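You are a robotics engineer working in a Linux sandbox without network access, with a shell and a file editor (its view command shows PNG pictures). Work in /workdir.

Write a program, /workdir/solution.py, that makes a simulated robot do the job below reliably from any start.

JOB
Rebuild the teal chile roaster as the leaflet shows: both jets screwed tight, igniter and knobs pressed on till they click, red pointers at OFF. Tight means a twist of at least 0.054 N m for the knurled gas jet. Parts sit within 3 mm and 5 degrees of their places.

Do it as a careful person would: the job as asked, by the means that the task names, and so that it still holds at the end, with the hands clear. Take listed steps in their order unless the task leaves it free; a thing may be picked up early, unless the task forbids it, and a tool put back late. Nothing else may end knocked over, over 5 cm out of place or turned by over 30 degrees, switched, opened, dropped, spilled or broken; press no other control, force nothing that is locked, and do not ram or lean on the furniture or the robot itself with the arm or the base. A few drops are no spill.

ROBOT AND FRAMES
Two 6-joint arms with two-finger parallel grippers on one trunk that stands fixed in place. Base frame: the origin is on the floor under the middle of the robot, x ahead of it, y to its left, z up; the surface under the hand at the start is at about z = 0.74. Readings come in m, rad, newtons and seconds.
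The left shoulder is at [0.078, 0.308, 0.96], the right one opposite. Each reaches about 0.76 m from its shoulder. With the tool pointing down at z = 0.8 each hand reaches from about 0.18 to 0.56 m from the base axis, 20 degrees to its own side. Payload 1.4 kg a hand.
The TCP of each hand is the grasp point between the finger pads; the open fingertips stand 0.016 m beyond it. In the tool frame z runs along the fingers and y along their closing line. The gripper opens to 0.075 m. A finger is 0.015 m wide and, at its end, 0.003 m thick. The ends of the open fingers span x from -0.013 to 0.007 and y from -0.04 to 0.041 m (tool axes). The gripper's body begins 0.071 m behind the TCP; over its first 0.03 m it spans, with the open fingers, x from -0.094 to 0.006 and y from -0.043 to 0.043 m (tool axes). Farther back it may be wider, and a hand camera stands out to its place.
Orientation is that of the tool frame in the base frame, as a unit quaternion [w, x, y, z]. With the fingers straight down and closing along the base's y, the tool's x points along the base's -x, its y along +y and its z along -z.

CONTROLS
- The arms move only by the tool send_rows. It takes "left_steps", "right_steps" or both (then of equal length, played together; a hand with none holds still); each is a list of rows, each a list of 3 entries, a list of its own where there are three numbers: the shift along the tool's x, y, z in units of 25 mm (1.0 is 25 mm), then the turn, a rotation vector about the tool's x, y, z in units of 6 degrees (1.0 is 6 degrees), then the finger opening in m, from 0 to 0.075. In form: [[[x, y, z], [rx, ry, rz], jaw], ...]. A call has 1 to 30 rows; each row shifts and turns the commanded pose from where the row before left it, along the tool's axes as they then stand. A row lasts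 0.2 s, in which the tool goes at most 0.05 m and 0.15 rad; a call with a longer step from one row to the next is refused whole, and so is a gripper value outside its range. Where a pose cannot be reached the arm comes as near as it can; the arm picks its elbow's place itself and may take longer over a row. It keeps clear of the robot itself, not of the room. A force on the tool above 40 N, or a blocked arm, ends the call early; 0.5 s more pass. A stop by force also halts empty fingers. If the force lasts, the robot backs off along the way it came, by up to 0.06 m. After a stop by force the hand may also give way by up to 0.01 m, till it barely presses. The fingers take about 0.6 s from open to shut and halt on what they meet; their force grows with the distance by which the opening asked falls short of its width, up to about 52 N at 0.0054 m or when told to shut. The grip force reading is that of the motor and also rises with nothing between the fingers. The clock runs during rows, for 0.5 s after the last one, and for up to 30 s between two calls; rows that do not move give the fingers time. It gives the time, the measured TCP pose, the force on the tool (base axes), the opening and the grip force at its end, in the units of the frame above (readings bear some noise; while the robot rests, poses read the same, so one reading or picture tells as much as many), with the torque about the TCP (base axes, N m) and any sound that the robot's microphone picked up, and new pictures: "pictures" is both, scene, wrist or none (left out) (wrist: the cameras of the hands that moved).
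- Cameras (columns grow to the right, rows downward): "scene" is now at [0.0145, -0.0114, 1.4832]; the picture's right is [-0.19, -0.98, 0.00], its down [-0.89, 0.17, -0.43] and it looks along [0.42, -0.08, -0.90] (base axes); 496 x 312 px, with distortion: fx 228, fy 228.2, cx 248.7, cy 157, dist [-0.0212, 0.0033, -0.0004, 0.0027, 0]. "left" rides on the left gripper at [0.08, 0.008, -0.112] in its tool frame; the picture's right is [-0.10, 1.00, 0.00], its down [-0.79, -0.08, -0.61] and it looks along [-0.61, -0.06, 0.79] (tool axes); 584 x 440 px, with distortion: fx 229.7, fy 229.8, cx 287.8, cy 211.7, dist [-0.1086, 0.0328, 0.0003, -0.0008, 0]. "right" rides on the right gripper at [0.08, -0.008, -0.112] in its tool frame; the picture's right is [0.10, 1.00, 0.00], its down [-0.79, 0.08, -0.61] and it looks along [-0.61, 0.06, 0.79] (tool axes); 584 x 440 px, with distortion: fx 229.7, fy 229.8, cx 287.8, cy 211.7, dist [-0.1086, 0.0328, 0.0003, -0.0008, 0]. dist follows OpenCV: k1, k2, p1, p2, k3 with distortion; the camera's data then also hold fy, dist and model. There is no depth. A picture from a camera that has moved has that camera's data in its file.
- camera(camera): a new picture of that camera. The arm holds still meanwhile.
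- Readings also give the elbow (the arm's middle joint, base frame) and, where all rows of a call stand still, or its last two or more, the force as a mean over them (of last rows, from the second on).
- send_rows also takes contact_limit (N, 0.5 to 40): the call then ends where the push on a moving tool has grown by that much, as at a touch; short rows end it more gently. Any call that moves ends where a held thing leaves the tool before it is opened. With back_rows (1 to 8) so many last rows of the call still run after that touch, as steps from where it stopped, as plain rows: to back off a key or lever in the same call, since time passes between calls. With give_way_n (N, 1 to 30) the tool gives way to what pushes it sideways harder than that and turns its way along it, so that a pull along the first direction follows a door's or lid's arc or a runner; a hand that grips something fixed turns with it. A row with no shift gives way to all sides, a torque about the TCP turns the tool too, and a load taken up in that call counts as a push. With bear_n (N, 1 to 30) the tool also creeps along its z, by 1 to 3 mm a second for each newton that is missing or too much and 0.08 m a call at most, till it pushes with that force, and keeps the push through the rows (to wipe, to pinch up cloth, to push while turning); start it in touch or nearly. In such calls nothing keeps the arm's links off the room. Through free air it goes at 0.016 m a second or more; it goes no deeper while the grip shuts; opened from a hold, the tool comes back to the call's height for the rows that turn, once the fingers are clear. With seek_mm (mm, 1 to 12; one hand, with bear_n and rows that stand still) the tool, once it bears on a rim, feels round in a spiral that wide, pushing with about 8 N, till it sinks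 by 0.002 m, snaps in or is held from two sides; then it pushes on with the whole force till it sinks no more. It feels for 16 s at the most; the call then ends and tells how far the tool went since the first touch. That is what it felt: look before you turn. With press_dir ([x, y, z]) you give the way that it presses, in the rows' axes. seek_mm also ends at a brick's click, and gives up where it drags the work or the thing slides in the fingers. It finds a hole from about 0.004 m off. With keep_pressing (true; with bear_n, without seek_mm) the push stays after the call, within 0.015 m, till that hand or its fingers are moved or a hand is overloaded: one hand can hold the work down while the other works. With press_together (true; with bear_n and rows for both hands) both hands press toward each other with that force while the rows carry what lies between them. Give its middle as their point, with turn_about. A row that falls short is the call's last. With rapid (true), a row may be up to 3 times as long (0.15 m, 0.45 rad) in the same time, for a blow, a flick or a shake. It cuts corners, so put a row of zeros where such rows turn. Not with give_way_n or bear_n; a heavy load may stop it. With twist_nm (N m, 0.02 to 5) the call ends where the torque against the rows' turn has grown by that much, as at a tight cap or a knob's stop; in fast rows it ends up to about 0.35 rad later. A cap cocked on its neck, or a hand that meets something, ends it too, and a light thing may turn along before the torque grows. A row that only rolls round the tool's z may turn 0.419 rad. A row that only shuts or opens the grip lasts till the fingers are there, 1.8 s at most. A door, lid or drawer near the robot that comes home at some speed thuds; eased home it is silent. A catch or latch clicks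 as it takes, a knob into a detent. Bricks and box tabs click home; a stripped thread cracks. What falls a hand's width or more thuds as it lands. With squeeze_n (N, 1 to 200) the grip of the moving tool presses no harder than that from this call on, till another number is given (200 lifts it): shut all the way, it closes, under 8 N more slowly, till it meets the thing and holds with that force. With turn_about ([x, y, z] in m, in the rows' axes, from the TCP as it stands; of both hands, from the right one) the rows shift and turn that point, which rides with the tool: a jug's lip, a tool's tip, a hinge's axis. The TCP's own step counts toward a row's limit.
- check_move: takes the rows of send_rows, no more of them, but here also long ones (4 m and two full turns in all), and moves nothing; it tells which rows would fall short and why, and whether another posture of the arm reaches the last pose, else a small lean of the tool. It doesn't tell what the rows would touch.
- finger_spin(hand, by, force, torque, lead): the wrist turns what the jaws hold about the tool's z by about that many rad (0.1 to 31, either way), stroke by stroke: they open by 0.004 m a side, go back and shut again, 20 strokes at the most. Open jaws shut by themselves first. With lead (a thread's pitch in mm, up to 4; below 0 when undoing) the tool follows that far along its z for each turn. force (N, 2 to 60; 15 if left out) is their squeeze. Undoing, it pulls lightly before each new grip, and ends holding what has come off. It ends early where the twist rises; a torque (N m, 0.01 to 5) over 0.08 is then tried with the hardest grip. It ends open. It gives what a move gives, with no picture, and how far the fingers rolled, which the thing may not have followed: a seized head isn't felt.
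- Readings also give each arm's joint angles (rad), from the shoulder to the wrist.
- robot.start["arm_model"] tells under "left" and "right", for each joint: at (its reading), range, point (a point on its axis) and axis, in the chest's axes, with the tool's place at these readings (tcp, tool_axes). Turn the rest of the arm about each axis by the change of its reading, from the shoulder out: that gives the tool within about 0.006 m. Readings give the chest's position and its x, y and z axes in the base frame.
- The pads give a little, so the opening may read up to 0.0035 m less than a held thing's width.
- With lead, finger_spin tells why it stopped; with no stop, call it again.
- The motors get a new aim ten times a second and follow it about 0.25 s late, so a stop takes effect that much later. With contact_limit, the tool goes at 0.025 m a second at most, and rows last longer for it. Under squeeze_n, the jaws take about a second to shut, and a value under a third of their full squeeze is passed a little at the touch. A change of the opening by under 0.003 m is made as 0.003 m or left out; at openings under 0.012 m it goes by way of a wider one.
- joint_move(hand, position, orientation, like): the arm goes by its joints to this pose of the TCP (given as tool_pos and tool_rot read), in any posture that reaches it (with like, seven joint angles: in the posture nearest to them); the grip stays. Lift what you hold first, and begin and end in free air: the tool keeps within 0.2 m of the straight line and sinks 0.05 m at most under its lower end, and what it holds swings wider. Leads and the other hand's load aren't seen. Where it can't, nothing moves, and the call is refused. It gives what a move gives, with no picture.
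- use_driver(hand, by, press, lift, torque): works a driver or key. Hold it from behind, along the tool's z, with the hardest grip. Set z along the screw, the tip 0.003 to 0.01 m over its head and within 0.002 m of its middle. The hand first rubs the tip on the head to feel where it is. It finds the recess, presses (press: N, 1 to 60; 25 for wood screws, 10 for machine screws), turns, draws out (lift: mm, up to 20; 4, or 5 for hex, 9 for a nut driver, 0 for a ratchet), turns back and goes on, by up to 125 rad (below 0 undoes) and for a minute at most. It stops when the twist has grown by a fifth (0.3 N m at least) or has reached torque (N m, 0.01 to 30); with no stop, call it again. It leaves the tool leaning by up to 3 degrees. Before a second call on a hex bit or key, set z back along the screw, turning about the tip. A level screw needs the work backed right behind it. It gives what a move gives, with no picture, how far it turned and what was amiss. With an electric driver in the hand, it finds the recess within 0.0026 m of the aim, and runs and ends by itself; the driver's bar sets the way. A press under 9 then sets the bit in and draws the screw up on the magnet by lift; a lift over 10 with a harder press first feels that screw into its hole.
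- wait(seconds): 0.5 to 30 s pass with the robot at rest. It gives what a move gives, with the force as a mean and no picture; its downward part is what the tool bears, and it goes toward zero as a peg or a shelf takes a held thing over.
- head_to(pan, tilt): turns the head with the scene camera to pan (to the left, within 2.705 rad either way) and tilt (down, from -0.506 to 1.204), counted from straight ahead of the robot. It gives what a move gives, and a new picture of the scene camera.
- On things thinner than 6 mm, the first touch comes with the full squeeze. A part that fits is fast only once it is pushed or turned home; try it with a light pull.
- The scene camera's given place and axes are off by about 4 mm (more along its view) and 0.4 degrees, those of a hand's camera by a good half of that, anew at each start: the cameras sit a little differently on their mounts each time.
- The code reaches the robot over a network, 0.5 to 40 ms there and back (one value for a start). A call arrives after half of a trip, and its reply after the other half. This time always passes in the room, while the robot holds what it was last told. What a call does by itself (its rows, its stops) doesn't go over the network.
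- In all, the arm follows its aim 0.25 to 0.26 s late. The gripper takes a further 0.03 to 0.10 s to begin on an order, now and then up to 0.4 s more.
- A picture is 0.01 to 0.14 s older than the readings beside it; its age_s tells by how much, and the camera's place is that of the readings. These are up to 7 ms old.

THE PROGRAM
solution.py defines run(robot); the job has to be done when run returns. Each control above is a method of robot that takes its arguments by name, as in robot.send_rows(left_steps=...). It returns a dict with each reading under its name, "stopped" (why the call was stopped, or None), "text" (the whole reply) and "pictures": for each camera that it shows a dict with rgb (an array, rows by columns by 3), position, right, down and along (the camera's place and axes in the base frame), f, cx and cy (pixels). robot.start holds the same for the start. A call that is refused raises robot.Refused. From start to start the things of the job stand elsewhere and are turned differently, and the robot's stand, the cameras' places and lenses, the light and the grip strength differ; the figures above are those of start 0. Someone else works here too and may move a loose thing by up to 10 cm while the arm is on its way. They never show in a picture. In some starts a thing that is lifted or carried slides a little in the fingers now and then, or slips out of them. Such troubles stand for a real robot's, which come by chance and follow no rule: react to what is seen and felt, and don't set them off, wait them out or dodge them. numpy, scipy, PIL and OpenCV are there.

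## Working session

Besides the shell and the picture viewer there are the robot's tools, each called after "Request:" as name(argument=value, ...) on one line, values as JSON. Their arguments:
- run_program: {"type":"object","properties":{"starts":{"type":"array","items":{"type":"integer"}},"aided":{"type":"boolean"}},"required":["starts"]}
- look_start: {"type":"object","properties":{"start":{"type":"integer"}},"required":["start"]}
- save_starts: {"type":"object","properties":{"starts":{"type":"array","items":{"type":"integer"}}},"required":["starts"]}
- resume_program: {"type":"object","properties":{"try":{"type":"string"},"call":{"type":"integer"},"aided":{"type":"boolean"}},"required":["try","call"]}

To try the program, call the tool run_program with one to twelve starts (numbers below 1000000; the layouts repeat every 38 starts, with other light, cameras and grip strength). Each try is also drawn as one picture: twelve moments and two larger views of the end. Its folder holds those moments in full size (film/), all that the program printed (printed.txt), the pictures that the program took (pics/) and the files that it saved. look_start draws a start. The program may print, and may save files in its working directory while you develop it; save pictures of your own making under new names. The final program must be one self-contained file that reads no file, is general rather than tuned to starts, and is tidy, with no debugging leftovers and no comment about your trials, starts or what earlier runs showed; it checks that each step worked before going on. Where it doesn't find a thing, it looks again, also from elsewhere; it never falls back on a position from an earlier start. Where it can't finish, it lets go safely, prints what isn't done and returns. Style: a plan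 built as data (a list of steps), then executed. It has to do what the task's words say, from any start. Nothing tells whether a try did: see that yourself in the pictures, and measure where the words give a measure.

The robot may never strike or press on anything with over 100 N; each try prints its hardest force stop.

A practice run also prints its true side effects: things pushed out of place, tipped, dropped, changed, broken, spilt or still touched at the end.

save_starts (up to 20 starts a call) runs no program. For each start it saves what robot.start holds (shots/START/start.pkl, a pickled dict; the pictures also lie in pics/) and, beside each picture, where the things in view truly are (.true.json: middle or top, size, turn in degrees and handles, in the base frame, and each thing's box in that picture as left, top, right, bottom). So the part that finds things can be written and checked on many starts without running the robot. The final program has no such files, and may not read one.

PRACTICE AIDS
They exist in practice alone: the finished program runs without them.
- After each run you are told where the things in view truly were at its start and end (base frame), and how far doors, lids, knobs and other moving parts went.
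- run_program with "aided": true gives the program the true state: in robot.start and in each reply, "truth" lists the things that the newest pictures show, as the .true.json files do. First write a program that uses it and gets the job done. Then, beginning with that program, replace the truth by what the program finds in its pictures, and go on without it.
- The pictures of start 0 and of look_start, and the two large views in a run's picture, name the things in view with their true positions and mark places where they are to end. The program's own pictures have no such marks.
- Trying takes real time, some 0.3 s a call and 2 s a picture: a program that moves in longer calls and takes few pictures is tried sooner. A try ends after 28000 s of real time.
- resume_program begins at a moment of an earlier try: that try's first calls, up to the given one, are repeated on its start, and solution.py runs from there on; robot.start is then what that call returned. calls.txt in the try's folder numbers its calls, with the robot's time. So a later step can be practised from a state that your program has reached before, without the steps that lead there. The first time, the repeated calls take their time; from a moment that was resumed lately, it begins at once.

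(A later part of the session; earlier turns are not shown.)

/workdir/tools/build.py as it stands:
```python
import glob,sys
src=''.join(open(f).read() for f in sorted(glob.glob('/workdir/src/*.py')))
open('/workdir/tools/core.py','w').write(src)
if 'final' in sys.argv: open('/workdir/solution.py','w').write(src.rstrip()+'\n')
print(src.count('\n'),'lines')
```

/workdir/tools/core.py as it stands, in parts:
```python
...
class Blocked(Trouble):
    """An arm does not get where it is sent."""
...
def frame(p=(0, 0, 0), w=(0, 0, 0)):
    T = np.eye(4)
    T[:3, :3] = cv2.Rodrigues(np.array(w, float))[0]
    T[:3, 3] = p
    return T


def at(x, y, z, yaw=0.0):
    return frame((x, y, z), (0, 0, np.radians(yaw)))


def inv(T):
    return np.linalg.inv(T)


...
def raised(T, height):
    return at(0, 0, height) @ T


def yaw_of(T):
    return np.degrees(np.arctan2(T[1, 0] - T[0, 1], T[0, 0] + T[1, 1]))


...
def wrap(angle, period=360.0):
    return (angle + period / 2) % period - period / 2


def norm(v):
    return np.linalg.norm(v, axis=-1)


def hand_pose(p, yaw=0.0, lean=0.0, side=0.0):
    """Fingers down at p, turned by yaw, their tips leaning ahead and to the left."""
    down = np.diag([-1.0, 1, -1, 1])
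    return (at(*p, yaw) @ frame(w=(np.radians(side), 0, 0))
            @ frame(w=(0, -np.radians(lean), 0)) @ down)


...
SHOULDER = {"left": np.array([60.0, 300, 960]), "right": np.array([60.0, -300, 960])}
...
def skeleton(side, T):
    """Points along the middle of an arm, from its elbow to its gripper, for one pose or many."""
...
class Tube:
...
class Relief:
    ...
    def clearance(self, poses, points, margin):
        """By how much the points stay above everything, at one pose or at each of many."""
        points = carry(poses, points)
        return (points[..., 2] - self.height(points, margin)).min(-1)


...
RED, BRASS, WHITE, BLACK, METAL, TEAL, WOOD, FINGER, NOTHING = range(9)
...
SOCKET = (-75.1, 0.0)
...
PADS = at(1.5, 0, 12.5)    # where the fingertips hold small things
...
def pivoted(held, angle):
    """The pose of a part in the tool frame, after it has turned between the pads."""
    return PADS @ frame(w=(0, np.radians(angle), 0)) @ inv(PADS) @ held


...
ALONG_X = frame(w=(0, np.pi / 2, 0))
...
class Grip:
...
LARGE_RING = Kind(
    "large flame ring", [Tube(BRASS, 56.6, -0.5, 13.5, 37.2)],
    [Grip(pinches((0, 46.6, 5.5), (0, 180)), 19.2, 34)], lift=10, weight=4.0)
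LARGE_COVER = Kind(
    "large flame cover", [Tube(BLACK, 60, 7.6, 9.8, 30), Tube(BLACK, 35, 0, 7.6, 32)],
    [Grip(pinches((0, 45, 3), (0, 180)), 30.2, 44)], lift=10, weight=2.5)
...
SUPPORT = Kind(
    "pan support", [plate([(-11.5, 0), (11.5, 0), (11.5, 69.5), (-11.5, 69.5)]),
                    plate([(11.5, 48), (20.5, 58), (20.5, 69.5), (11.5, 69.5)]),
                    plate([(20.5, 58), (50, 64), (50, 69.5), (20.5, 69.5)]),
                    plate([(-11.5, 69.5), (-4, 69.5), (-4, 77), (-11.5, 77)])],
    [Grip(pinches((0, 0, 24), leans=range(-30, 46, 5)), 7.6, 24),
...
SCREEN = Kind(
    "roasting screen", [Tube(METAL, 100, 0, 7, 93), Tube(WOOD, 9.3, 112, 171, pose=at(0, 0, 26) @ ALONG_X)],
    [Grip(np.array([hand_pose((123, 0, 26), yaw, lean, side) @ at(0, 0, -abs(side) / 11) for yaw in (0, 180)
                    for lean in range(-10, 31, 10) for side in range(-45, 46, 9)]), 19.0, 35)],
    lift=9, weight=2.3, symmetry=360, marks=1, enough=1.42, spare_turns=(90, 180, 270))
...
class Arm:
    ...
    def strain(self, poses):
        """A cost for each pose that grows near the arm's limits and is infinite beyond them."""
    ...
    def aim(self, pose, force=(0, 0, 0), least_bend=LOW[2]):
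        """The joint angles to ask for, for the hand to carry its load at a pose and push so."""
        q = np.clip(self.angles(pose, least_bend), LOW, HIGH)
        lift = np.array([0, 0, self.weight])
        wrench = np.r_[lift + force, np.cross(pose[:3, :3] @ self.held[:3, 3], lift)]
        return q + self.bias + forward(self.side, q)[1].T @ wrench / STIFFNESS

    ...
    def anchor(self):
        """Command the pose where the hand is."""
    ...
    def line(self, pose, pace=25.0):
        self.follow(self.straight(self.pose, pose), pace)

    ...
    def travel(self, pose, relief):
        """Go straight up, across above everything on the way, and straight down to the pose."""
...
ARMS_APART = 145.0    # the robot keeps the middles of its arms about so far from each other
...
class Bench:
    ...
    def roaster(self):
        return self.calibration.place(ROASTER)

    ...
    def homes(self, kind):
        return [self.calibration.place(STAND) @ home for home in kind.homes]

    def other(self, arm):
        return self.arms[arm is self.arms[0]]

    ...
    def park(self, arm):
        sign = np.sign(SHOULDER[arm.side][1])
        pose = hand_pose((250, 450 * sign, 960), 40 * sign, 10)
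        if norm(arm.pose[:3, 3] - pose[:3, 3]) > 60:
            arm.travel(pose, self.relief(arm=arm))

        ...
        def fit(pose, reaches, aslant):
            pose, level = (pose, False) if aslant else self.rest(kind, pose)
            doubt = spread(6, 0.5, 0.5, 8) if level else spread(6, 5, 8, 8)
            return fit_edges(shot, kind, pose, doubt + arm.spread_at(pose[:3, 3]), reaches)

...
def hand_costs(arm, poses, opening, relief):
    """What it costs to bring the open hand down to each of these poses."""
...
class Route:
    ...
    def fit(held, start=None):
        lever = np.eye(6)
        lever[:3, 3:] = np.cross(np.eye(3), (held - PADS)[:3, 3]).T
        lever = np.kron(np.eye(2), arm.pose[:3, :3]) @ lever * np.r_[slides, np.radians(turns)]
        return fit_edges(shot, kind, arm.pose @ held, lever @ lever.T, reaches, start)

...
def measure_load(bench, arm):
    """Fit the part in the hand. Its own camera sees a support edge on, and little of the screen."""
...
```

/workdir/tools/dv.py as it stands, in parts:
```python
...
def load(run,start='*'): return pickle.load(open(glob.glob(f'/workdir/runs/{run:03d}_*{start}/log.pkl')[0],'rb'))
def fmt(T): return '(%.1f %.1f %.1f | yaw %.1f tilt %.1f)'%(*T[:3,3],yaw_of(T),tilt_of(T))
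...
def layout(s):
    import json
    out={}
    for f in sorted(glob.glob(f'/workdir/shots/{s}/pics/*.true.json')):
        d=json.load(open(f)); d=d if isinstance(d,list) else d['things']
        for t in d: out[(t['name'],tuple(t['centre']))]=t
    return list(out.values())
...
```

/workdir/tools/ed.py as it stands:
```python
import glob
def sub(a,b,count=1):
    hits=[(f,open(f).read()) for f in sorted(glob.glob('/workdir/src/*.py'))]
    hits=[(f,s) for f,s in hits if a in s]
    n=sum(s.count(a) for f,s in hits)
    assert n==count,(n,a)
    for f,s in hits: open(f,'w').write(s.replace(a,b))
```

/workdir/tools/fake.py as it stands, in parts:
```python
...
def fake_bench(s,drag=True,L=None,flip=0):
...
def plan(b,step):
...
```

```bash
cd /workdir; ls runs | grep 046; grep -n "\*\*" runs/046_start22/log.txt | cut -c1-330 | awk -F'#' '{split($2,a," "); if (a[1]>735 && a[1]<765) print}' | head -20; echo; cat runs/046_*/log.txt | grep "\*\*" | sed 's/^#[0-9]* t[0-9]* *//; s/[0-9.]\+/N/g' | cut -c1-200 | sort | uniq -c | sort -rn | head -30
```

```text
046_start0
046_start10
046_start11
046_start12
046_start19
046_start22
046_start23
046_start27
046_start29
046_start32
046_start33
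046_start8
523:#740 t1345    ** send_rows right hand out of reach, approached as far as the arm can: row 3 (row 3: the arm would meet the other arm; short by 0.018 m and 0.017 rad)
525:#742 t1346    ** send_rows left hand out of reach, approached as far as the arm can: row 3 (row 3: the arm would meet the other arm; short by 0.009 m and 0.017 rad)
527:#744 t1348    ** send_rows left hand out of reach, approached as far as the arm can: row 2 (row 2: the arm would meet the other arm; short by 0.004 m and 0.017 rad)
529:#746 t1348    ** send_rows left hand out of reach, approached as far as the arm can: row 2 (row 2: the arm would meet the other arm; short by 0.006 m and 0.017 rad)
531:#748 t1349    ** send_rows left hand out of reach, approached as far as the arm can: row 2 (row 2: the arm would meet the other arm; short by 0.004 m and 0.017 rad)
534:#750 t1350    ** send_rows left hand out of reach, approached as far as the arm can: row 2 (row 2: the arm would meet the other arm; short by 0.005 m and 0.017 rad)
536:#752 t1351    ** send_rows left hand out of reach, approached as far as the arm can: row 1 (row 1: the arm would meet the other arm; short by 0.004 m and 0.0 rad)
539:#754 t1352    ** send_rows left hand out of reach, approached as far as the arm can: row 2 (row 2: the arm would meet the other arm; short by 0.006 m and 0.035 rad)
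541:#756 t1353    ** send_rows left hand out of reach, approached as far as the arm can: row 2 (row 2: the arm would meet the other arm; short by 0.005 m and 0.017 rad)
543:#758 t1354    ** send_rows left hand out of reach, approached as far as the arm can: row 2 (row 2: the arm would meet the other arm; short by 0.006 m and 0.017 rad)
545:#760 t1355    ** send_rows left hand out of reach, approached as far as the arm can: row 2 (row 2: the arm would meet the other arm; short by 0.006 m and 0.017 rad)
547:#762 t1356    ** send_rows left hand out of reach, approached as far as the arm can: row 2 (row 2: the arm would meet the other arm; short by 0.007 m and 0.017 rad)
550:#764 t1357    ** send_rows left hand out of reach, approached as far as the arm can: row 2 (row 2: the arm would meet the other arm; short by 0.006 m and 0.017 rad)

     78 ** send_rows left hand out of reach, approached as far as the arm can: row N (row N: the arm would meet the robot's body; short by N m and N rad)
     60 ** send_rows left hand out of reach, approached as far as the arm can: row N (row N: the arm would meet the other arm; short by N m and N rad)
     36 ** send_rows right hand out of reach, approached as far as the arm can: row N (row N: the arm would meet the robot's body; short by N m and N rad)
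     32 ** send_rows heard: snap
      9 ** send_rows stopped in row N (right hand): the arm was blocked; the commanded pose is now the measured one
      7 ** send_rows stopped in row N (right hand): the force on the tool passed its limit at N N (the readings are from after the stop); the commanded pose is now the measured one
      5 ** send_rows stopped in row N (left hand): the arm was blocked; the commanded pose is now the measured one
      5 ** send_rows right hand out of reach, approached as far as the arm can: row N (row N: joint N at its end (N is at the shoulder); short by N m and N rad)
      3 ** send_rows heard: thud
      1 ** send_rows the right forearm leant on something, up to N N
      1 ** send_rows stopped in row N (right hand): the held thing left the tool; the commanded pose is now the measured one
      1 ** send_rows stopped in row N (left hand): the arm was blocked (arm near the other arm); the commanded pose is now the measured one
      1 ** send_rows right hand out of reach, approached as far as the arm can: row N (row N: the arm would meet the other arm; short by N m and N rad)
      1 ** send_rows left hand out of reach, approached as far as the arm can: row N (row N: the arm would meet the other arm; short by N m and N rad) | the right forearm leant on something, up to N N
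```

```bash
cd /workdir; cat runs/046_*/log.txt | grep TROUBLE | sed 's/^#[0-9]* t[0-9]* *//; s/[0-9.]\+/N/g' | cut -c1-150 | sort | uniq -c | sort -rn | head -40; cat tools/lg.py; python - <<'E'
import sys; sys.path.insert(0,'/workdir/tools')
from fake import *
for s in range(38):
    L=layout(s); b=fake_bench(s)
    js=[p for p in b.loose if p.kind is JET]
    print(s,[ 'home' if any(norm((h-p.pose)[:3,3])<8 for h in b.homes(JET)) else fmt(p.pose) for p in js],end='; ')
E
```

```text
     29 TROUBLE the roasting screen has turned in the fingers
     18 TROUBLE the gas knob does not click
     17 TROUBLE the roasting screen does not sit right
     13 TROUBLE the fingers did not close on the part
      9 TROUBLE something is in the fingers' way
      7 TROUBLE the small flame cover is not where it was
      7 TROUBLE the right arm stopped: stopped in row N (right hand): the force on the tool passed its limit at N N (the readings are from after the stop); th
      6 TROUBLE the small flame ring lies where no hand can take it
      6 TROUBLE the roaster is not where it was
      6 TROUBLE the large flame cover does not sit right
      6 TROUBLE no finger gets behind the igniter
      5 TROUBLE the small flame cover does not sit right
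      4 TROUBLE the pan support does not sit right
      4 TROUBLE no view of the place can be reached
      4 TROUBLE GIVEN UP Trouble('the roasting screen has turned in the fingers')
      4 TROUBLE GIVEN UP Overtime()
      3 TROUBLE the small flame cover lies where no hand can take it
      3 TROUBLE the roasting screen is not where it was
      3 TROUBLE the large flame ring does not sit right
      3 TROUBLE the gas jet is not where it was
      3 TROUBLE the gas jet does not sit right
      3 TROUBLE GIVEN UP Trouble('the gas knob does not click')
      2 TROUBLE the igniter is not where it was
      2 TROUBLE no small flame cover is to be found
      2 TROUBLE no finger gets behind the gas jet
      2 TROUBLE STUCK Trouble('the right arm stopped: stopped in row N (right hand): the force on the tool passed its limit at N N (the readings are from afte
      2 TROUBLE STUCK Trouble('no view of the place can be reached')
      2 TROUBLE GIVEN UP Trouble('the roasting screen does not sit right')
      1 TROUBLE the small flame ring does not sit right
      1 TROUBLE the right arm stopped: stopped in row N (right hand): the held thing left the tool; the commanded pose is now the measured one
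      1 TROUBLE the right arm stopped: stopped in row N (left hand): the arm was blocked (arm near the other arm); the commanded pose is now the measured one
      1 TROUBLE the large flame ring does not go into its seat
      1 TROUBLE the gas jet lies where no hand can take it
      1 TROUBLE the gas jet is not on its seat
      1 TROUBLE the gas jet does not get nearer to its seat
      1 TROUBLE the burner body is not where it was
      1 TROUBLE GIVEN UP Trouble('the small flame ring lies where no hand can take it')
      1 TROUBLE GIVEN UP Trouble('the small flame cover lies where no hand can take it')
      1 TROUBLE GIVEN UP Trouble('the small flame cover is not where it was')
      1 TROUBLE GIVEN UP Trouble('the large flame cover does not sit right')
import sys,glob,re
# lg.py run [start] [level] [from] [to]
run=int(sys.argv[1]); start=sys.argv[2] if len(sys.argv)>2 else '*'; level=int(sys.argv[3]) if len(sys.argv)>3 else 0
lo=int(sys.argv[4]) if len(sys.argv)>4 else 0; hi=int(sys.argv[5]) if len(sys.argv)>5 else 10**9
for f in sorted(glob.glob(f'/workdir/runs/{run:03d}_start{start}/log.txt')):
    print('#####',f.split('/')[-2]); L=open(f).read().split('\n'); row=''
    for i,l in enumerate(L):
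        m=re.match(r'#(\d+) t(\d+) +(.*)',l)
        if not m:
            if l: print(l[:200])
            continue
        n,t,x=int(m[1]),m[2],m[3]
        if not lo<=n<=hi: continue
        if level>=1:
            if level==1 and (re.match(r'sight (stand|board)|stock|push|reached|station .* True',x) or (x.startswith('sight') and float(re.search(r's(\d\.\d+)',x)[1])>=0.5) or (x.startswith('screw') and 'screw' in L[i+1] and 'screw' in L[min(i+2,len(L)-1)] and 'screw' in L[min(i+3,len(L)-1)])): continue
            if level==1: x=re.sub(r'^((?:load|inspect|again) [a-z ]+?) \([^)]*\)',r'\1',x)
            print(f'#{n}',re.sub(r'  +',' ',x)[:190]); continue
        w=x.split()
        if x.startswith('====='):
            if w[1] in('screw','press'): row+=' '+w[1].upper(); continue
            if row: print(row)
            row=f'#{n} t{t} '+(' '.join(w[-7:-4]) if w[1]=='seat_part' else w[1])+':'
        elif x.startswith('TROUBLE'): row+=f' !!#{n}[{x[8:70]}]'
        elif x.startswith('route'): row+=' %s%.0f'%(w[2][0].upper(),float(w[1]))
        elif x.startswith('station') and w[2]=='False': row+=' via'
        elif x.startswith('lowered'): row+=' d'+re.search(r'\) (\S+)',x)[1][:-1]
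        elif x.startswith(('load','inspect')): row+=' '+x[0]+re.search(r' s\d?(\.\d+)',x)[1]
        elif x.startswith('verdict'): row+=(' T' if w[1]==w[2] else ' WRONG-'+w[1])+re.sub(r'\[ +','[',re.sub(r'  +',' ',x[x.index('['):]))
        elif x.startswith('confirm'): row+=' '+re.sub(r'\[ +','[',re.sub(r'  +',' ',x[8:]))
        elif x.startswith('screw') and not 'screw' in L[i+1].split()[2:3]: row+=' %.0f/%s'%(float(w[1]),w[2])
        elif x.startswith('push') and w[-1]=='1': row+=' '+w[1]+'N'
        elif 'out of reach' in x and x.startswith('**'):
            if 'OOR' not in row[-12:]: row+=f' #{n}OOR'
        elif 'arm was blocked' in x and x.startswith('**'): row+=f' #{n}BLK'
        elif x.startswith('**') and 'heard: snap' not in x or x.startswith('REFUSED'): row+=f' #{n}<{x[3:70]}>'
        elif x.startswith('end'): row+=f' END t{t} '+x[4:]
    if row: print(row)
0 ['home', 'home']; 1 ['home', 'home']; 2 ['home', 'home']; 3 ['home', 'home']; 4 ['home', 'home']; 5 ['home', 'home']; 6 ['home', 'home']; 7 ['home', 'home']; 8 ['home', 'home']; 9 ['home', 'home']; 10 ['home', 'home']; 11 ['home', 'home']; 12 ['home', 'home']; 13 ['home', 'home']; 14 ['home', 'home']; 15 ['home', 'home']; 16 ['home', 'home']; 17 ['home', 'home']; 18 ['home', 'home']; 19 ['home', 'home']; 20 ['home', 'home']; 21 ['home', 'home']; 22 ['home', 'home']; 23 ['home', 'home']; 24 ['home', 'home']; 25 ['home', 'home']; 26 ['home', 'home']; 27 ['home', 'home']; 28 ['home', 'home']; 29 ['home', 'home']; 30 ['home', 'home']; 31 ['home', 'home']; 32 ['home', 'home']; 33 ['home', 'home']; 34 ['home', 'home']; 35 ['home', 'home']; 36 ['home', 'home']; 37 ['home', 'home']; 
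```

```bash
cd /workdir; for f in runs/046_*/log.txt; do awk -v f=$f '/=====/{step=$0} /meet the robot/{c[step]++} END{for(s in c) print f, c[s], s}' $f; done | cut -c1-150; python tools/lg.py 46 23 1 | grep -n -A14 "===== press press on the left" | head -40
```

```text
runs/046_start10/log.txt 42 #1254 t2321 ===== press press on the right knob real 2209 cpu 242
runs/046_start10/log.txt 36 #1033 t2047 ===== press press on the left knob real 1828 cpu 238
runs/046_start27/log.txt 36 #971 t1906 ===== press press on the left knob real 1684 cpu 121
353:#1159 ===== press press on the left knob real 1928 cpu 147
354-#1159 press 0.75 right (458.9 -164.9 835.5 | yaw -1.7 tilt 5.0)
355-#1166 gripped 11.20 10.90 (0.4 -0.0 0.8 | 0.1 -0.4 -0.1)
356-#1173 ** send_rows heard: snap
357-#1177 ===== seat_part press on the right knob real 1958 cpu 147
358-#1177 route 28.47 left (469.6 109.9 746.0 | yaw -41.9 tilt 0.0) (468.7 106.0 767.2 | yaw 78.1 tilt 25.0)
359-#1181 again gas knob s0.68 n127 | err [-1. 4.4 0.1] tilt 0 dyaw 2.5
360-#1186 gripped 37.20 38.60 (0.8 -0.1 1.5 | -0.1 -0.2 0.0)
361-#1190 load gas knob s0.79 n125 (1.1 -0.1 -0.1 | -0.6 1.6 0.3) | err [ 3.2 2.1 -0. ] rel [-2.8 -0. -0. ] true [-135.8 -55. 27. ] tilt 1 dyaw 3.2
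362-#1194 poised (0.4 0.2 20.6 | 0.2 0.1 0.1) [0. 0.] w37.2 bend 0.88
363-#1200 lowered (-1.2 -0.3 0.1 | -0.2 -0.1 0.3) 0.15 w37.2 bend 0.90
364-#1206 inspect gas knob s0.85 n93 | err [ 2.7 2.6 -0.1] rel [-2.3 -0.5 -0.1] true [-137.8 -56.1 3. ] tilt 0 dyaw 3.7
365-#1209 inspect gas knob s0.80 n125 | err [2.4 2.9 0.3] rel [-2. -0.7 0.3] true [-137.8 -56.1 3. ] tilt 0 dyaw 4.1
366-#1209 confirm [ 0.2 -0.5 0.3] 1.33 0.74
367-#1209 verdict True True [ 2.1 -0.1 0. ] 0
```

```bash
cd /workdir; cp -r src src_046; cd tools; cat > /tmp/e1.py <<'E'
from ed import sub
# screen
sub('''    "roasting screen", [Tube(METAL, 100, 0, 7, 93), Tube(WOOD, 9.3, 112, 171, pose=at(0, 0, 26) @ ALONG_X)],
    [Grip(np.array([hand_pose((123, 0, 26), yaw, lean, side) @ at(0, 0, -abs(side) / 11) for yaw in (0, 180)
                    for lean in range(-10, 31, 10) for side in range(-45, 46, 9)]), 19.0, 35)],
''','''    "roasting screen", [Tube(METAL, 101.6, 2.5, 4.1, 93.5), Tube(METAL, 99, 0.8, 6, 96.6),
                        Tube(WOOD, 9.7, 113.5, 171, pose=at(0, 0, 26.2) @ ALONG_X)],
    # Its handle is pinched from end to end, so that it cannot swing down between the pads.
    [Grip(np.array([hand_pose((141, 0, 26), yaw, lean) @ at(-10.5, 0, -5)
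                    for yaw in (90, 270) for lean in range(-10, 46, 5)]), 61.4, 75)],
''')
sub('''def hand_pose(p, yaw=0.0, lean=0.0, side=0.0):
    """Fingers down at p, turned by yaw, their tips leaning ahead and to the left."""
    down = np.diag([-1.0, 1, -1, 1])
    return (at(*p, yaw) @ frame(w=(np.radians(side), 0, 0))
            @ frame(w=(0, -np.radians(lean), 0)) @ down)
''','''def hand_pose(p, yaw=0.0, lean=0.0):
    """Fingers down at p, turned by yaw, their tips leaning ahead."""
    return at(*p, yaw) @ frame(w=(0, -np.radians(lean), 0)) @ np.diag([-1.0, 1, -1, 1])
''')
sub('''    if arm.load.kind is SCREEN:
        # It may swing down on the way, so it is looked at while that still does no harm.
        bench.move(arm, raised(spot, 80))
        arm.play([arm.command])
        measure_load(bench, arm)
        arm.line(spot)
    else:
        bench.move(arm, spot)
''','''    bench.move(arm, spot)
''')
# load fits
sub('''    if best.score < 0.55 and kind in (SUPPORT, SCREEN):
        swung = max((fit(pivoted(before, angle)) for angle in range(-48, 49, 6)), key=lambda fit: fit.score)
        best = swung if swung.score > best.score + 0.1 else best
''','''    if best.score < 0.55 and (starts := swings(arm)):
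        swung = max(map(fit, starts), key=lambda fit: fit.score)
        best = swung if swung.score > best.score + 0.1 else best
''')
sub('''def fit_load(arm, shot, slides, turns, reaches):''','''def swings(arm):
    """Poses in the tool frame to which a load that is held far from its middle may have swung."""
    if arm.load.kind is SUPPORT:
        return [pivoted(arm.held, angle) for angle in range(-48, 49, 6)]
    if arm.load.kind in (LARGE_RING, LARGE_COVER):
        axis = np.cross(arm.pose[2, :3], (arm.held - PADS)[:3, 3])
        return [pivoted(arm.held, angle, axis / norm(axis)) for angle in (-10, -5, 5, 10, 15, 20)]
    return []


def fit_load(arm, shot, slides, turns, reaches):''')
sub('''def pivoted(held, angle):
    """The pose of a part in the tool frame, after it has turned between the pads."""
    return PADS @ frame(w=(0, np.radians(angle), 0)) @ inv(PADS) @ held
''','''def pivoted(held, angle, axis=(0, 1, 0)):
    """The pose of a part in the tool frame, after it has turned between the pads."""
    return PADS @ frame(w=np.radians(angle) * np.array(axis)) @ inv(PADS) @ held
''')
sub('''    face = load[:3, 1] if arm.load.kind is SUPPORT else np.array([0, 1, 0])
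    face = face * np.sign(face @ (0.3, np.sign(SHOULDER[arm.side][1]), 0))
''','''    face = load[:3, 1] if arm.load.kind is SUPPORT else np.array([0, 0.4, 0])
    face = face * np.sign(face @ (0.3, arm.sign, 0))
''')
sub('''[1, 3] * np.sign(SHOULDER[arm.side][1]) < -50''','''[1, 3] * arm.sign < -50''')
sub('''        self.robot, self.side, self.calibration = robot, side, calibration
''','''        self.robot, self.side, self.calibration = robot, side, calibration
        self.sign = np.sign(SHOULDER[side][1])
''')
sub('''        sign = np.sign(SHOULDER[arm.side][1])
        for y in (300, 360, 240):
            self.move(arm, hand_pose((260, y * sign, 910), -90 * sign))
''','''        for y in (300, 360, 240):
            self.move(arm, hand_pose((260, y * arm.sign, 910), -90 * arm.sign))
''')
sub('''    sign = -np.sign(SHOULDER[arm.side][1])
    point, yaw, grip = min([((*SOCKET, 1.0), 45 * sign, Grip(None, 18.8, 33)),
                            ((42.6, 0, 0.5), wrap(yaw_of(bench.roaster), 180) + 90 * sign, Grip(None, 4.8, 19))],
''','''    point, yaw, grip = min([((*SOCKET, 1.0), -45 * arm.sign, Grip(None, 18.8, 33)),
                            ((42.6, 0, 0.5), wrap(yaw_of(bench.roaster), 180) - 90 * arm.sign, Grip(None, 4.8, 19))],
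''')
# watcher arm
sub('''        sign = np.sign(SHOULDER[arm.side][1])
        pose = hand_pose((250, 450 * sign, 960), 40 * sign, 10)
        if norm(arm.pose[:3, 3] - pose[:3, 3]) > 60:
            arm.travel(pose, self.relief(arm=arm))

    def move(self, arm, pose):
        """Bring an arm to a pose. The other one makes way, unless it holds something to be seen."""
        if not self.other(arm).load:
            self.park(self.other(arm))
        arm.travel(pose, self.relief(arm=arm))
''','''        pose = hand_pose((250, 450 * arm.sign, 960), 40 * arm.sign, 10)
        if norm(arm.pose[:3, 3] - pose[:3, 3]) < 60:
            return
        relief, way_out = self.relief(arm=arm), arm.way_out(arm.pose)
        if self.other(arm).load and relief.clearance(way_out, arm.outline(), 9).min() > 8:
            arm.line(way_out[-1], 40)
        arm.travel(pose, relief)

    def move(self, arm, pose):
        """Bring an arm to a pose. The other one makes way, or is come at from the side if it is loaded."""
        if self.other(arm).load:
            arm.travel(arm.way_out(pose)[-1], self.relief(arm=arm))
            arm.line(pose, 40)
        else:
            self.park(self.other(arm))
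            arm.travel(pose, self.relief(arm=arm))
''')
sub('''            if other.load:
                gap = norm(skeleton(arm.side, poses)[:, :, None] - skeleton(other.side, other.pose)).min((1, 2))
                cost[gap < ARMS_APART] = np.inf
            cost[relief.clearance(poses, points, 22) < 20] = np.inf
''','''            if other.load:
                gap = norm(skeleton(arm.side, poses)[:, :, None] - skeleton(other.side, other.pose)).min((1, 2))
                cost += np.interp(gap - ARMS_APART, (0, 45), (45, 0), left=np.inf)
                cost += np.minimum(arm.strain(arm.way_out(poses)[-1]), 100)
            for way in arm.way_out(poses) if other.load else [poses]:
                cost[cost < np.inf] += np.where(relief.clearance(way[cost < np.inf], points, 22) < 20, np.inf, 0)
''')
sub('''ARMS_APART = 145.0 ''','''ARMS_APART = 155.0 ''')
sub('''    def outline(self):
''','''    def way_out(self, pose):
        """Poses on a short line from a pose, or from each of many, away from the other arm."""
        return np.array([at(0, y * self.sign, 0) @ pose for y in (0, 45, 90)])

    def outline(self):
''')
sub('''        if self.adrift:
            self.anchor()
''','''            if "meet the other arm" in self.reply["text"]:
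                self.anchor()
                raise Blocked("the arms are in each other's way")
        if self.adrift:
            self.anchor()
''')
# press
sub('''    costs = np.array([hand_costs(arm, bench.roaster @ grasps, grip.opening, relief) for arm in bench.arms])
    side''','''    costs = np.array([hand_costs(arm, bench.roaster @ grasps, grip.opening, relief)
                      + np.minimum(arm.strain(arm.overshoot(bench.roaster @ grasps, (0, 0, -28))), 100)
                      for arm in bench.arms])
    side''')
sub('''    def play(self, path, **options):
''','''    def overshoot(self, poses, force):
        """The poses that have to be asked for, for the hand to push so at each of these."""
        return np.array([self.calibration.pose(self.side, self.aim(pose, force)) for pose in poses])

    def play(self, path, **options):
''')
E
python /tmp/e1.py && python build.py && grep -n "def recover" -A18 ../src/95_run.py | head -5
```

```text
Traceback (most recent call last):
  File "/tmp/e1.py", line 1, in <module>
    from ed import sub
ModuleNotFoundError: No module named 'ed'
```

```bash
cd /workdir/tools; python - <<'E'
s=open('/tmp/e1.py').read()
s=s.replace("""                cost += np.minimum(arm.strain(arm.way_out(poses)[-1]), 100)
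            for way in arm.way_out(poses) if other.load else [poses]:
                cost[cost < np.inf] += np.where(relief.clearance(way[cost < np.inf], points, 22) < 20, np.inf, 0)
""","""            ways = arm.way_out(poses) if other.load else poses[None]
            cost += np.where(relief.clearance(ways, points, 22).min(0) < 20, np.inf, arm.strain(ways[-1]))
""").replace("""            cost[relief.clearance(poses, points, 22) < 20] = np.inf
''','''""","""            cost[relief.clearance(poses, points, 22) < 20] = np.inf
''','''""")
s+="""
sub('slant + 0.15 * back + 3 * arm.strain(poses)','slant + 0.15 * back + 2 * arm.strain(poses)')
"""
open('/tmp/e1.py','w').write(s)
E
PYTHONPATH=. python /tmp/e1.py && python build.py && python fake.py 0 9 11 23 33 10 27
```

```text
2148 lines
0 0Ra0/1.1>0 0Ra0/1.1>0 0Rc0/1.1>0 20La45/0.9>45 20La45/0.9>45 0La0/1.2>0 10La25/1.0>25 1La0/1.8>0 33Ra5/1.1>5+La0/1.4>0 7Ra5/1.0>5 7Ra15/1.3>15 4Ra10/1.0>10 4La10/1.4>10 5La10/1.3>10 39Ra45/0.7>45 t5
9 0Ra0/1.3>0 0Ra0/1.3>0 63Rb25/2.0>25+Rb-30/2.2>60 18La40/1.0>40 14La35/1.0>35 0La0/1.5>0 3La0/1.0>0 0La0/1.1>0 5Ra0/1.3>0 5Ra0/1.3>0 5Ra0/1.2>0 34Ra25/1.8>25+La0/1.2>0 20Lb35/2.0>35 11La0/1.4>0 58Ra40/1.1>40+La45/1.1>45 t14
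11 0Ra0/1.3>0 0Ra0/1.3>0 63Rb25/2.0>25+Rb-30/2.2>60 15La40/1.1>40 12La30/1.0>30 0La0/1.7>0 3La0/1.0>0 2La0/0.9>0 30Ra0/1.3>0+La0/1.5>0 5Ra0/1.3>0 5Ra0/1.2>0 0Ra0/1.2>0 6La10/1.3>10 4La10/1.4>10 92Ra35/1.0>35+La45/2.1>45 t14
23 0Ra0/1.1>0 0Ra0/1.2>0 24Rb45/2.2>-45 49Lb60/0.7>60 22La45/0.9>45 0La0/1.1>0 13La35/1.1>35 9La25/1.1>25 7Ra15/1.3>15 7Ra15/1.2>15 20Ra10/0.9>10 65Ra15/1.0>15+La0/0.8>0 25La0/1.6>0+Ra0/1.1>0 29La5/1.0>5+Ra0/1.1>0 107Ra45/0.5>45+Ra5/1.0>5 t11
33 0Ra0/1.4>0 0Ra0/1.1>0 147Rb-15/0.6>-15+Rb-30/2.1>60 20La40/0.9>40 21La45/0.9>45 0La0/1.1>0 3La0/1.0>0 0La0/1.1>0 5Ra0/1.3>0 5Ra0/1.2>0 5Ra0/1.2>0 34Ra25/1.7>25+La0/1.3>0 14La35/1.8>35 0La0/1.6>0 58Ra45/1.2>45+La40/1.0>40 t12
10 0Ra0/1.3>0 0Ra0/1.3>0  FAIL364 21La50/1.0>50 14La35/1.0>35 0La0/1.5>0 8La-15/1.0>-15 0La0/1.1>0 30Ra0/1.3>0+La0/1.5>0 5Ra0/1.3>0 5Ra0/1.2>0 0Ra0/1.2>0 9Lb20/1.7>20 12La-10/1.6>-10 15Ra35/1.0>35 t9Traceback (most recent call last):
  File "/workdir/tools/fake.py", line 38, in <module>
    print(s,' '.join(plan(b,step) for step in PLAN),'t%.0f'%(time.time()-t0),flush=True)
            ~~~~~~~~^^^^^^^^^^^^^^^^^^^^^^^^^^^^^^^
  File "/workdir/tools/fake.py", line 38, in <genexpr>
    print(s,' '.join(plan(b,step) for step in PLAN),'t%.0f'%(time.time()-t0),flush=True)
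                     ~~~~^^^^^^^^
  File "/workdir/tools/fake.py", line 27, in plan
    r=min((Route(b,p,step) for p in b.loose if p.kind is step.kind),key=lambda r:r.cost)
ValueError: min() iterable argument is empty
```

```bash
cd /workdir/tools; cat > t_scr.py <<'E'
from fake import *
for s in map(int,sys.argv[1:]) if sys.argv[1:] else range(38):
    b=fake_bench(s); b.loose=[p for p in b.loose if p.kind is SCREEN]; b.fitted=PLAN[:-1]
    if not b.loose: print(s,'none'); continue
    P=b.loose[0].pose
    print(s,'R(%.0f %.0f %.0f) S(%.0f %.0f %.0f)'%(*b.roaster[:2,3],yaw_of(b.roaster),*P[:2,3],yaw_of(P)),plan(b,PLAN[-1]),flush=True)
E
python t_scr.py
```

```text
0 R(352 -53 -1) S(669 -326 -88) 39Ra45/0.7>45
1 R(352 1 0) S(672 -264 -90) 22Ra45/0.9>45
2 R(352 0 0) S(622 -264 -90) 15Ra35/1.0>35
3 R(352 -110 0) S(622 -364 -90) 17Ra45/1.0>45
4 R(352 -14 1) S(625 -270 -91) 15Ra40/1.1>40
5 R(352 -4 1) S(668 -274 -90) 21Ra45/0.9>45
6 R(352 -7 -2) S(622 -264 -90) 15Ra35/1.0>35
7 R(352 60 1) S(672 -214 -90) 19Ra45/0.9>45
8 R(352 50 0) S(672 -214 -90) 19Ra45/0.9>45
9 R(327 -2 179) S(623 -286 -94) 58Ra40/1.1>40+La45/1.1>45
10 R(352 -10 3) S(622 -264 -90) 15Ra35/1.0>35
11 R(352 -12 2) S(625 -437 89) 92Ra35/1.0>35+La45/2.1>45
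12 R(352 -50 0) S(623 -298 -90) 15Ra40/1.0>40
13 R(352 -3 2) S(622 -264 -90) 15Ra35/1.0>35
14 R(352 -0 -1) S(621 -280 -89) 15Ra40/1.1>40
15 R(352 -16 -2) S(620 -270 -88) 15Ra40/1.1>40
16 R(352 4 2) S(622 -264 -90) 15Ra35/1.0>35
17 R(352 50 0) S(621 -229 -86) 15Ra40/1.1>40
18 R(352 -100 0) S(622 -364 -90) 17Ra45/1.0>45
19 R(352 57 3) S(672 -214 -90) 19Ra45/0.9>45
20 R(352 60 0) S(672 -214 -90) 19Ra45/0.9>45
21 R(352 -68 0) S(616 -319 -90) 15Ra40/1.0>40
22 R(352 -52 2) S(672 -314 -90) 31Ra45/0.7>45
23 R(327 -106 178) S(672 -364 -90) 107Ra45/0.5>45+Ra5/1.0>5
24 R(352 -100 3) S(624 -362 -91) 17Ra45/1.0>45
25 R(352 95 2) S(617 -164 -90) 13Ra35/1.1>35
26 R(352 104 2) S(668 -165 -89) 18Ra45/1.0>45
27 R(352 45 -6) S(622 -214 -90) 13Ra35/1.0>35
28 R(352 -6 -2) S(620 -270 -91) 14Ra35/1.0>35
29 R(352 -2 1) S(622 -264 -90) 15Ra35/1.0>35
30 R(352 -1 -1) S(623 -264 -90) 15Ra40/1.1>40
31 R(352 0 0) S(622 -264 -90) 15Ra35/1.0>35
32 R(352 50 0) S(622 -214 -90) 13Ra35/1.0>35
33 R(327 13 -179) S(622 -264 -90) 58Ra45/1.2>45+La40/1.0>40
34 R(352 -51 2) S(672 -314 -90) 31Ra45/0.7>45
35 R(352 -57 0) S(661 -327 -90) 26Ra45/0.8>45
36 R(352 1 0) S(622 -264 -90) 15Ra35/1.0>35
37 R(352 0 0) S(624 -252 -90) 15Ra35/1.0>35
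```

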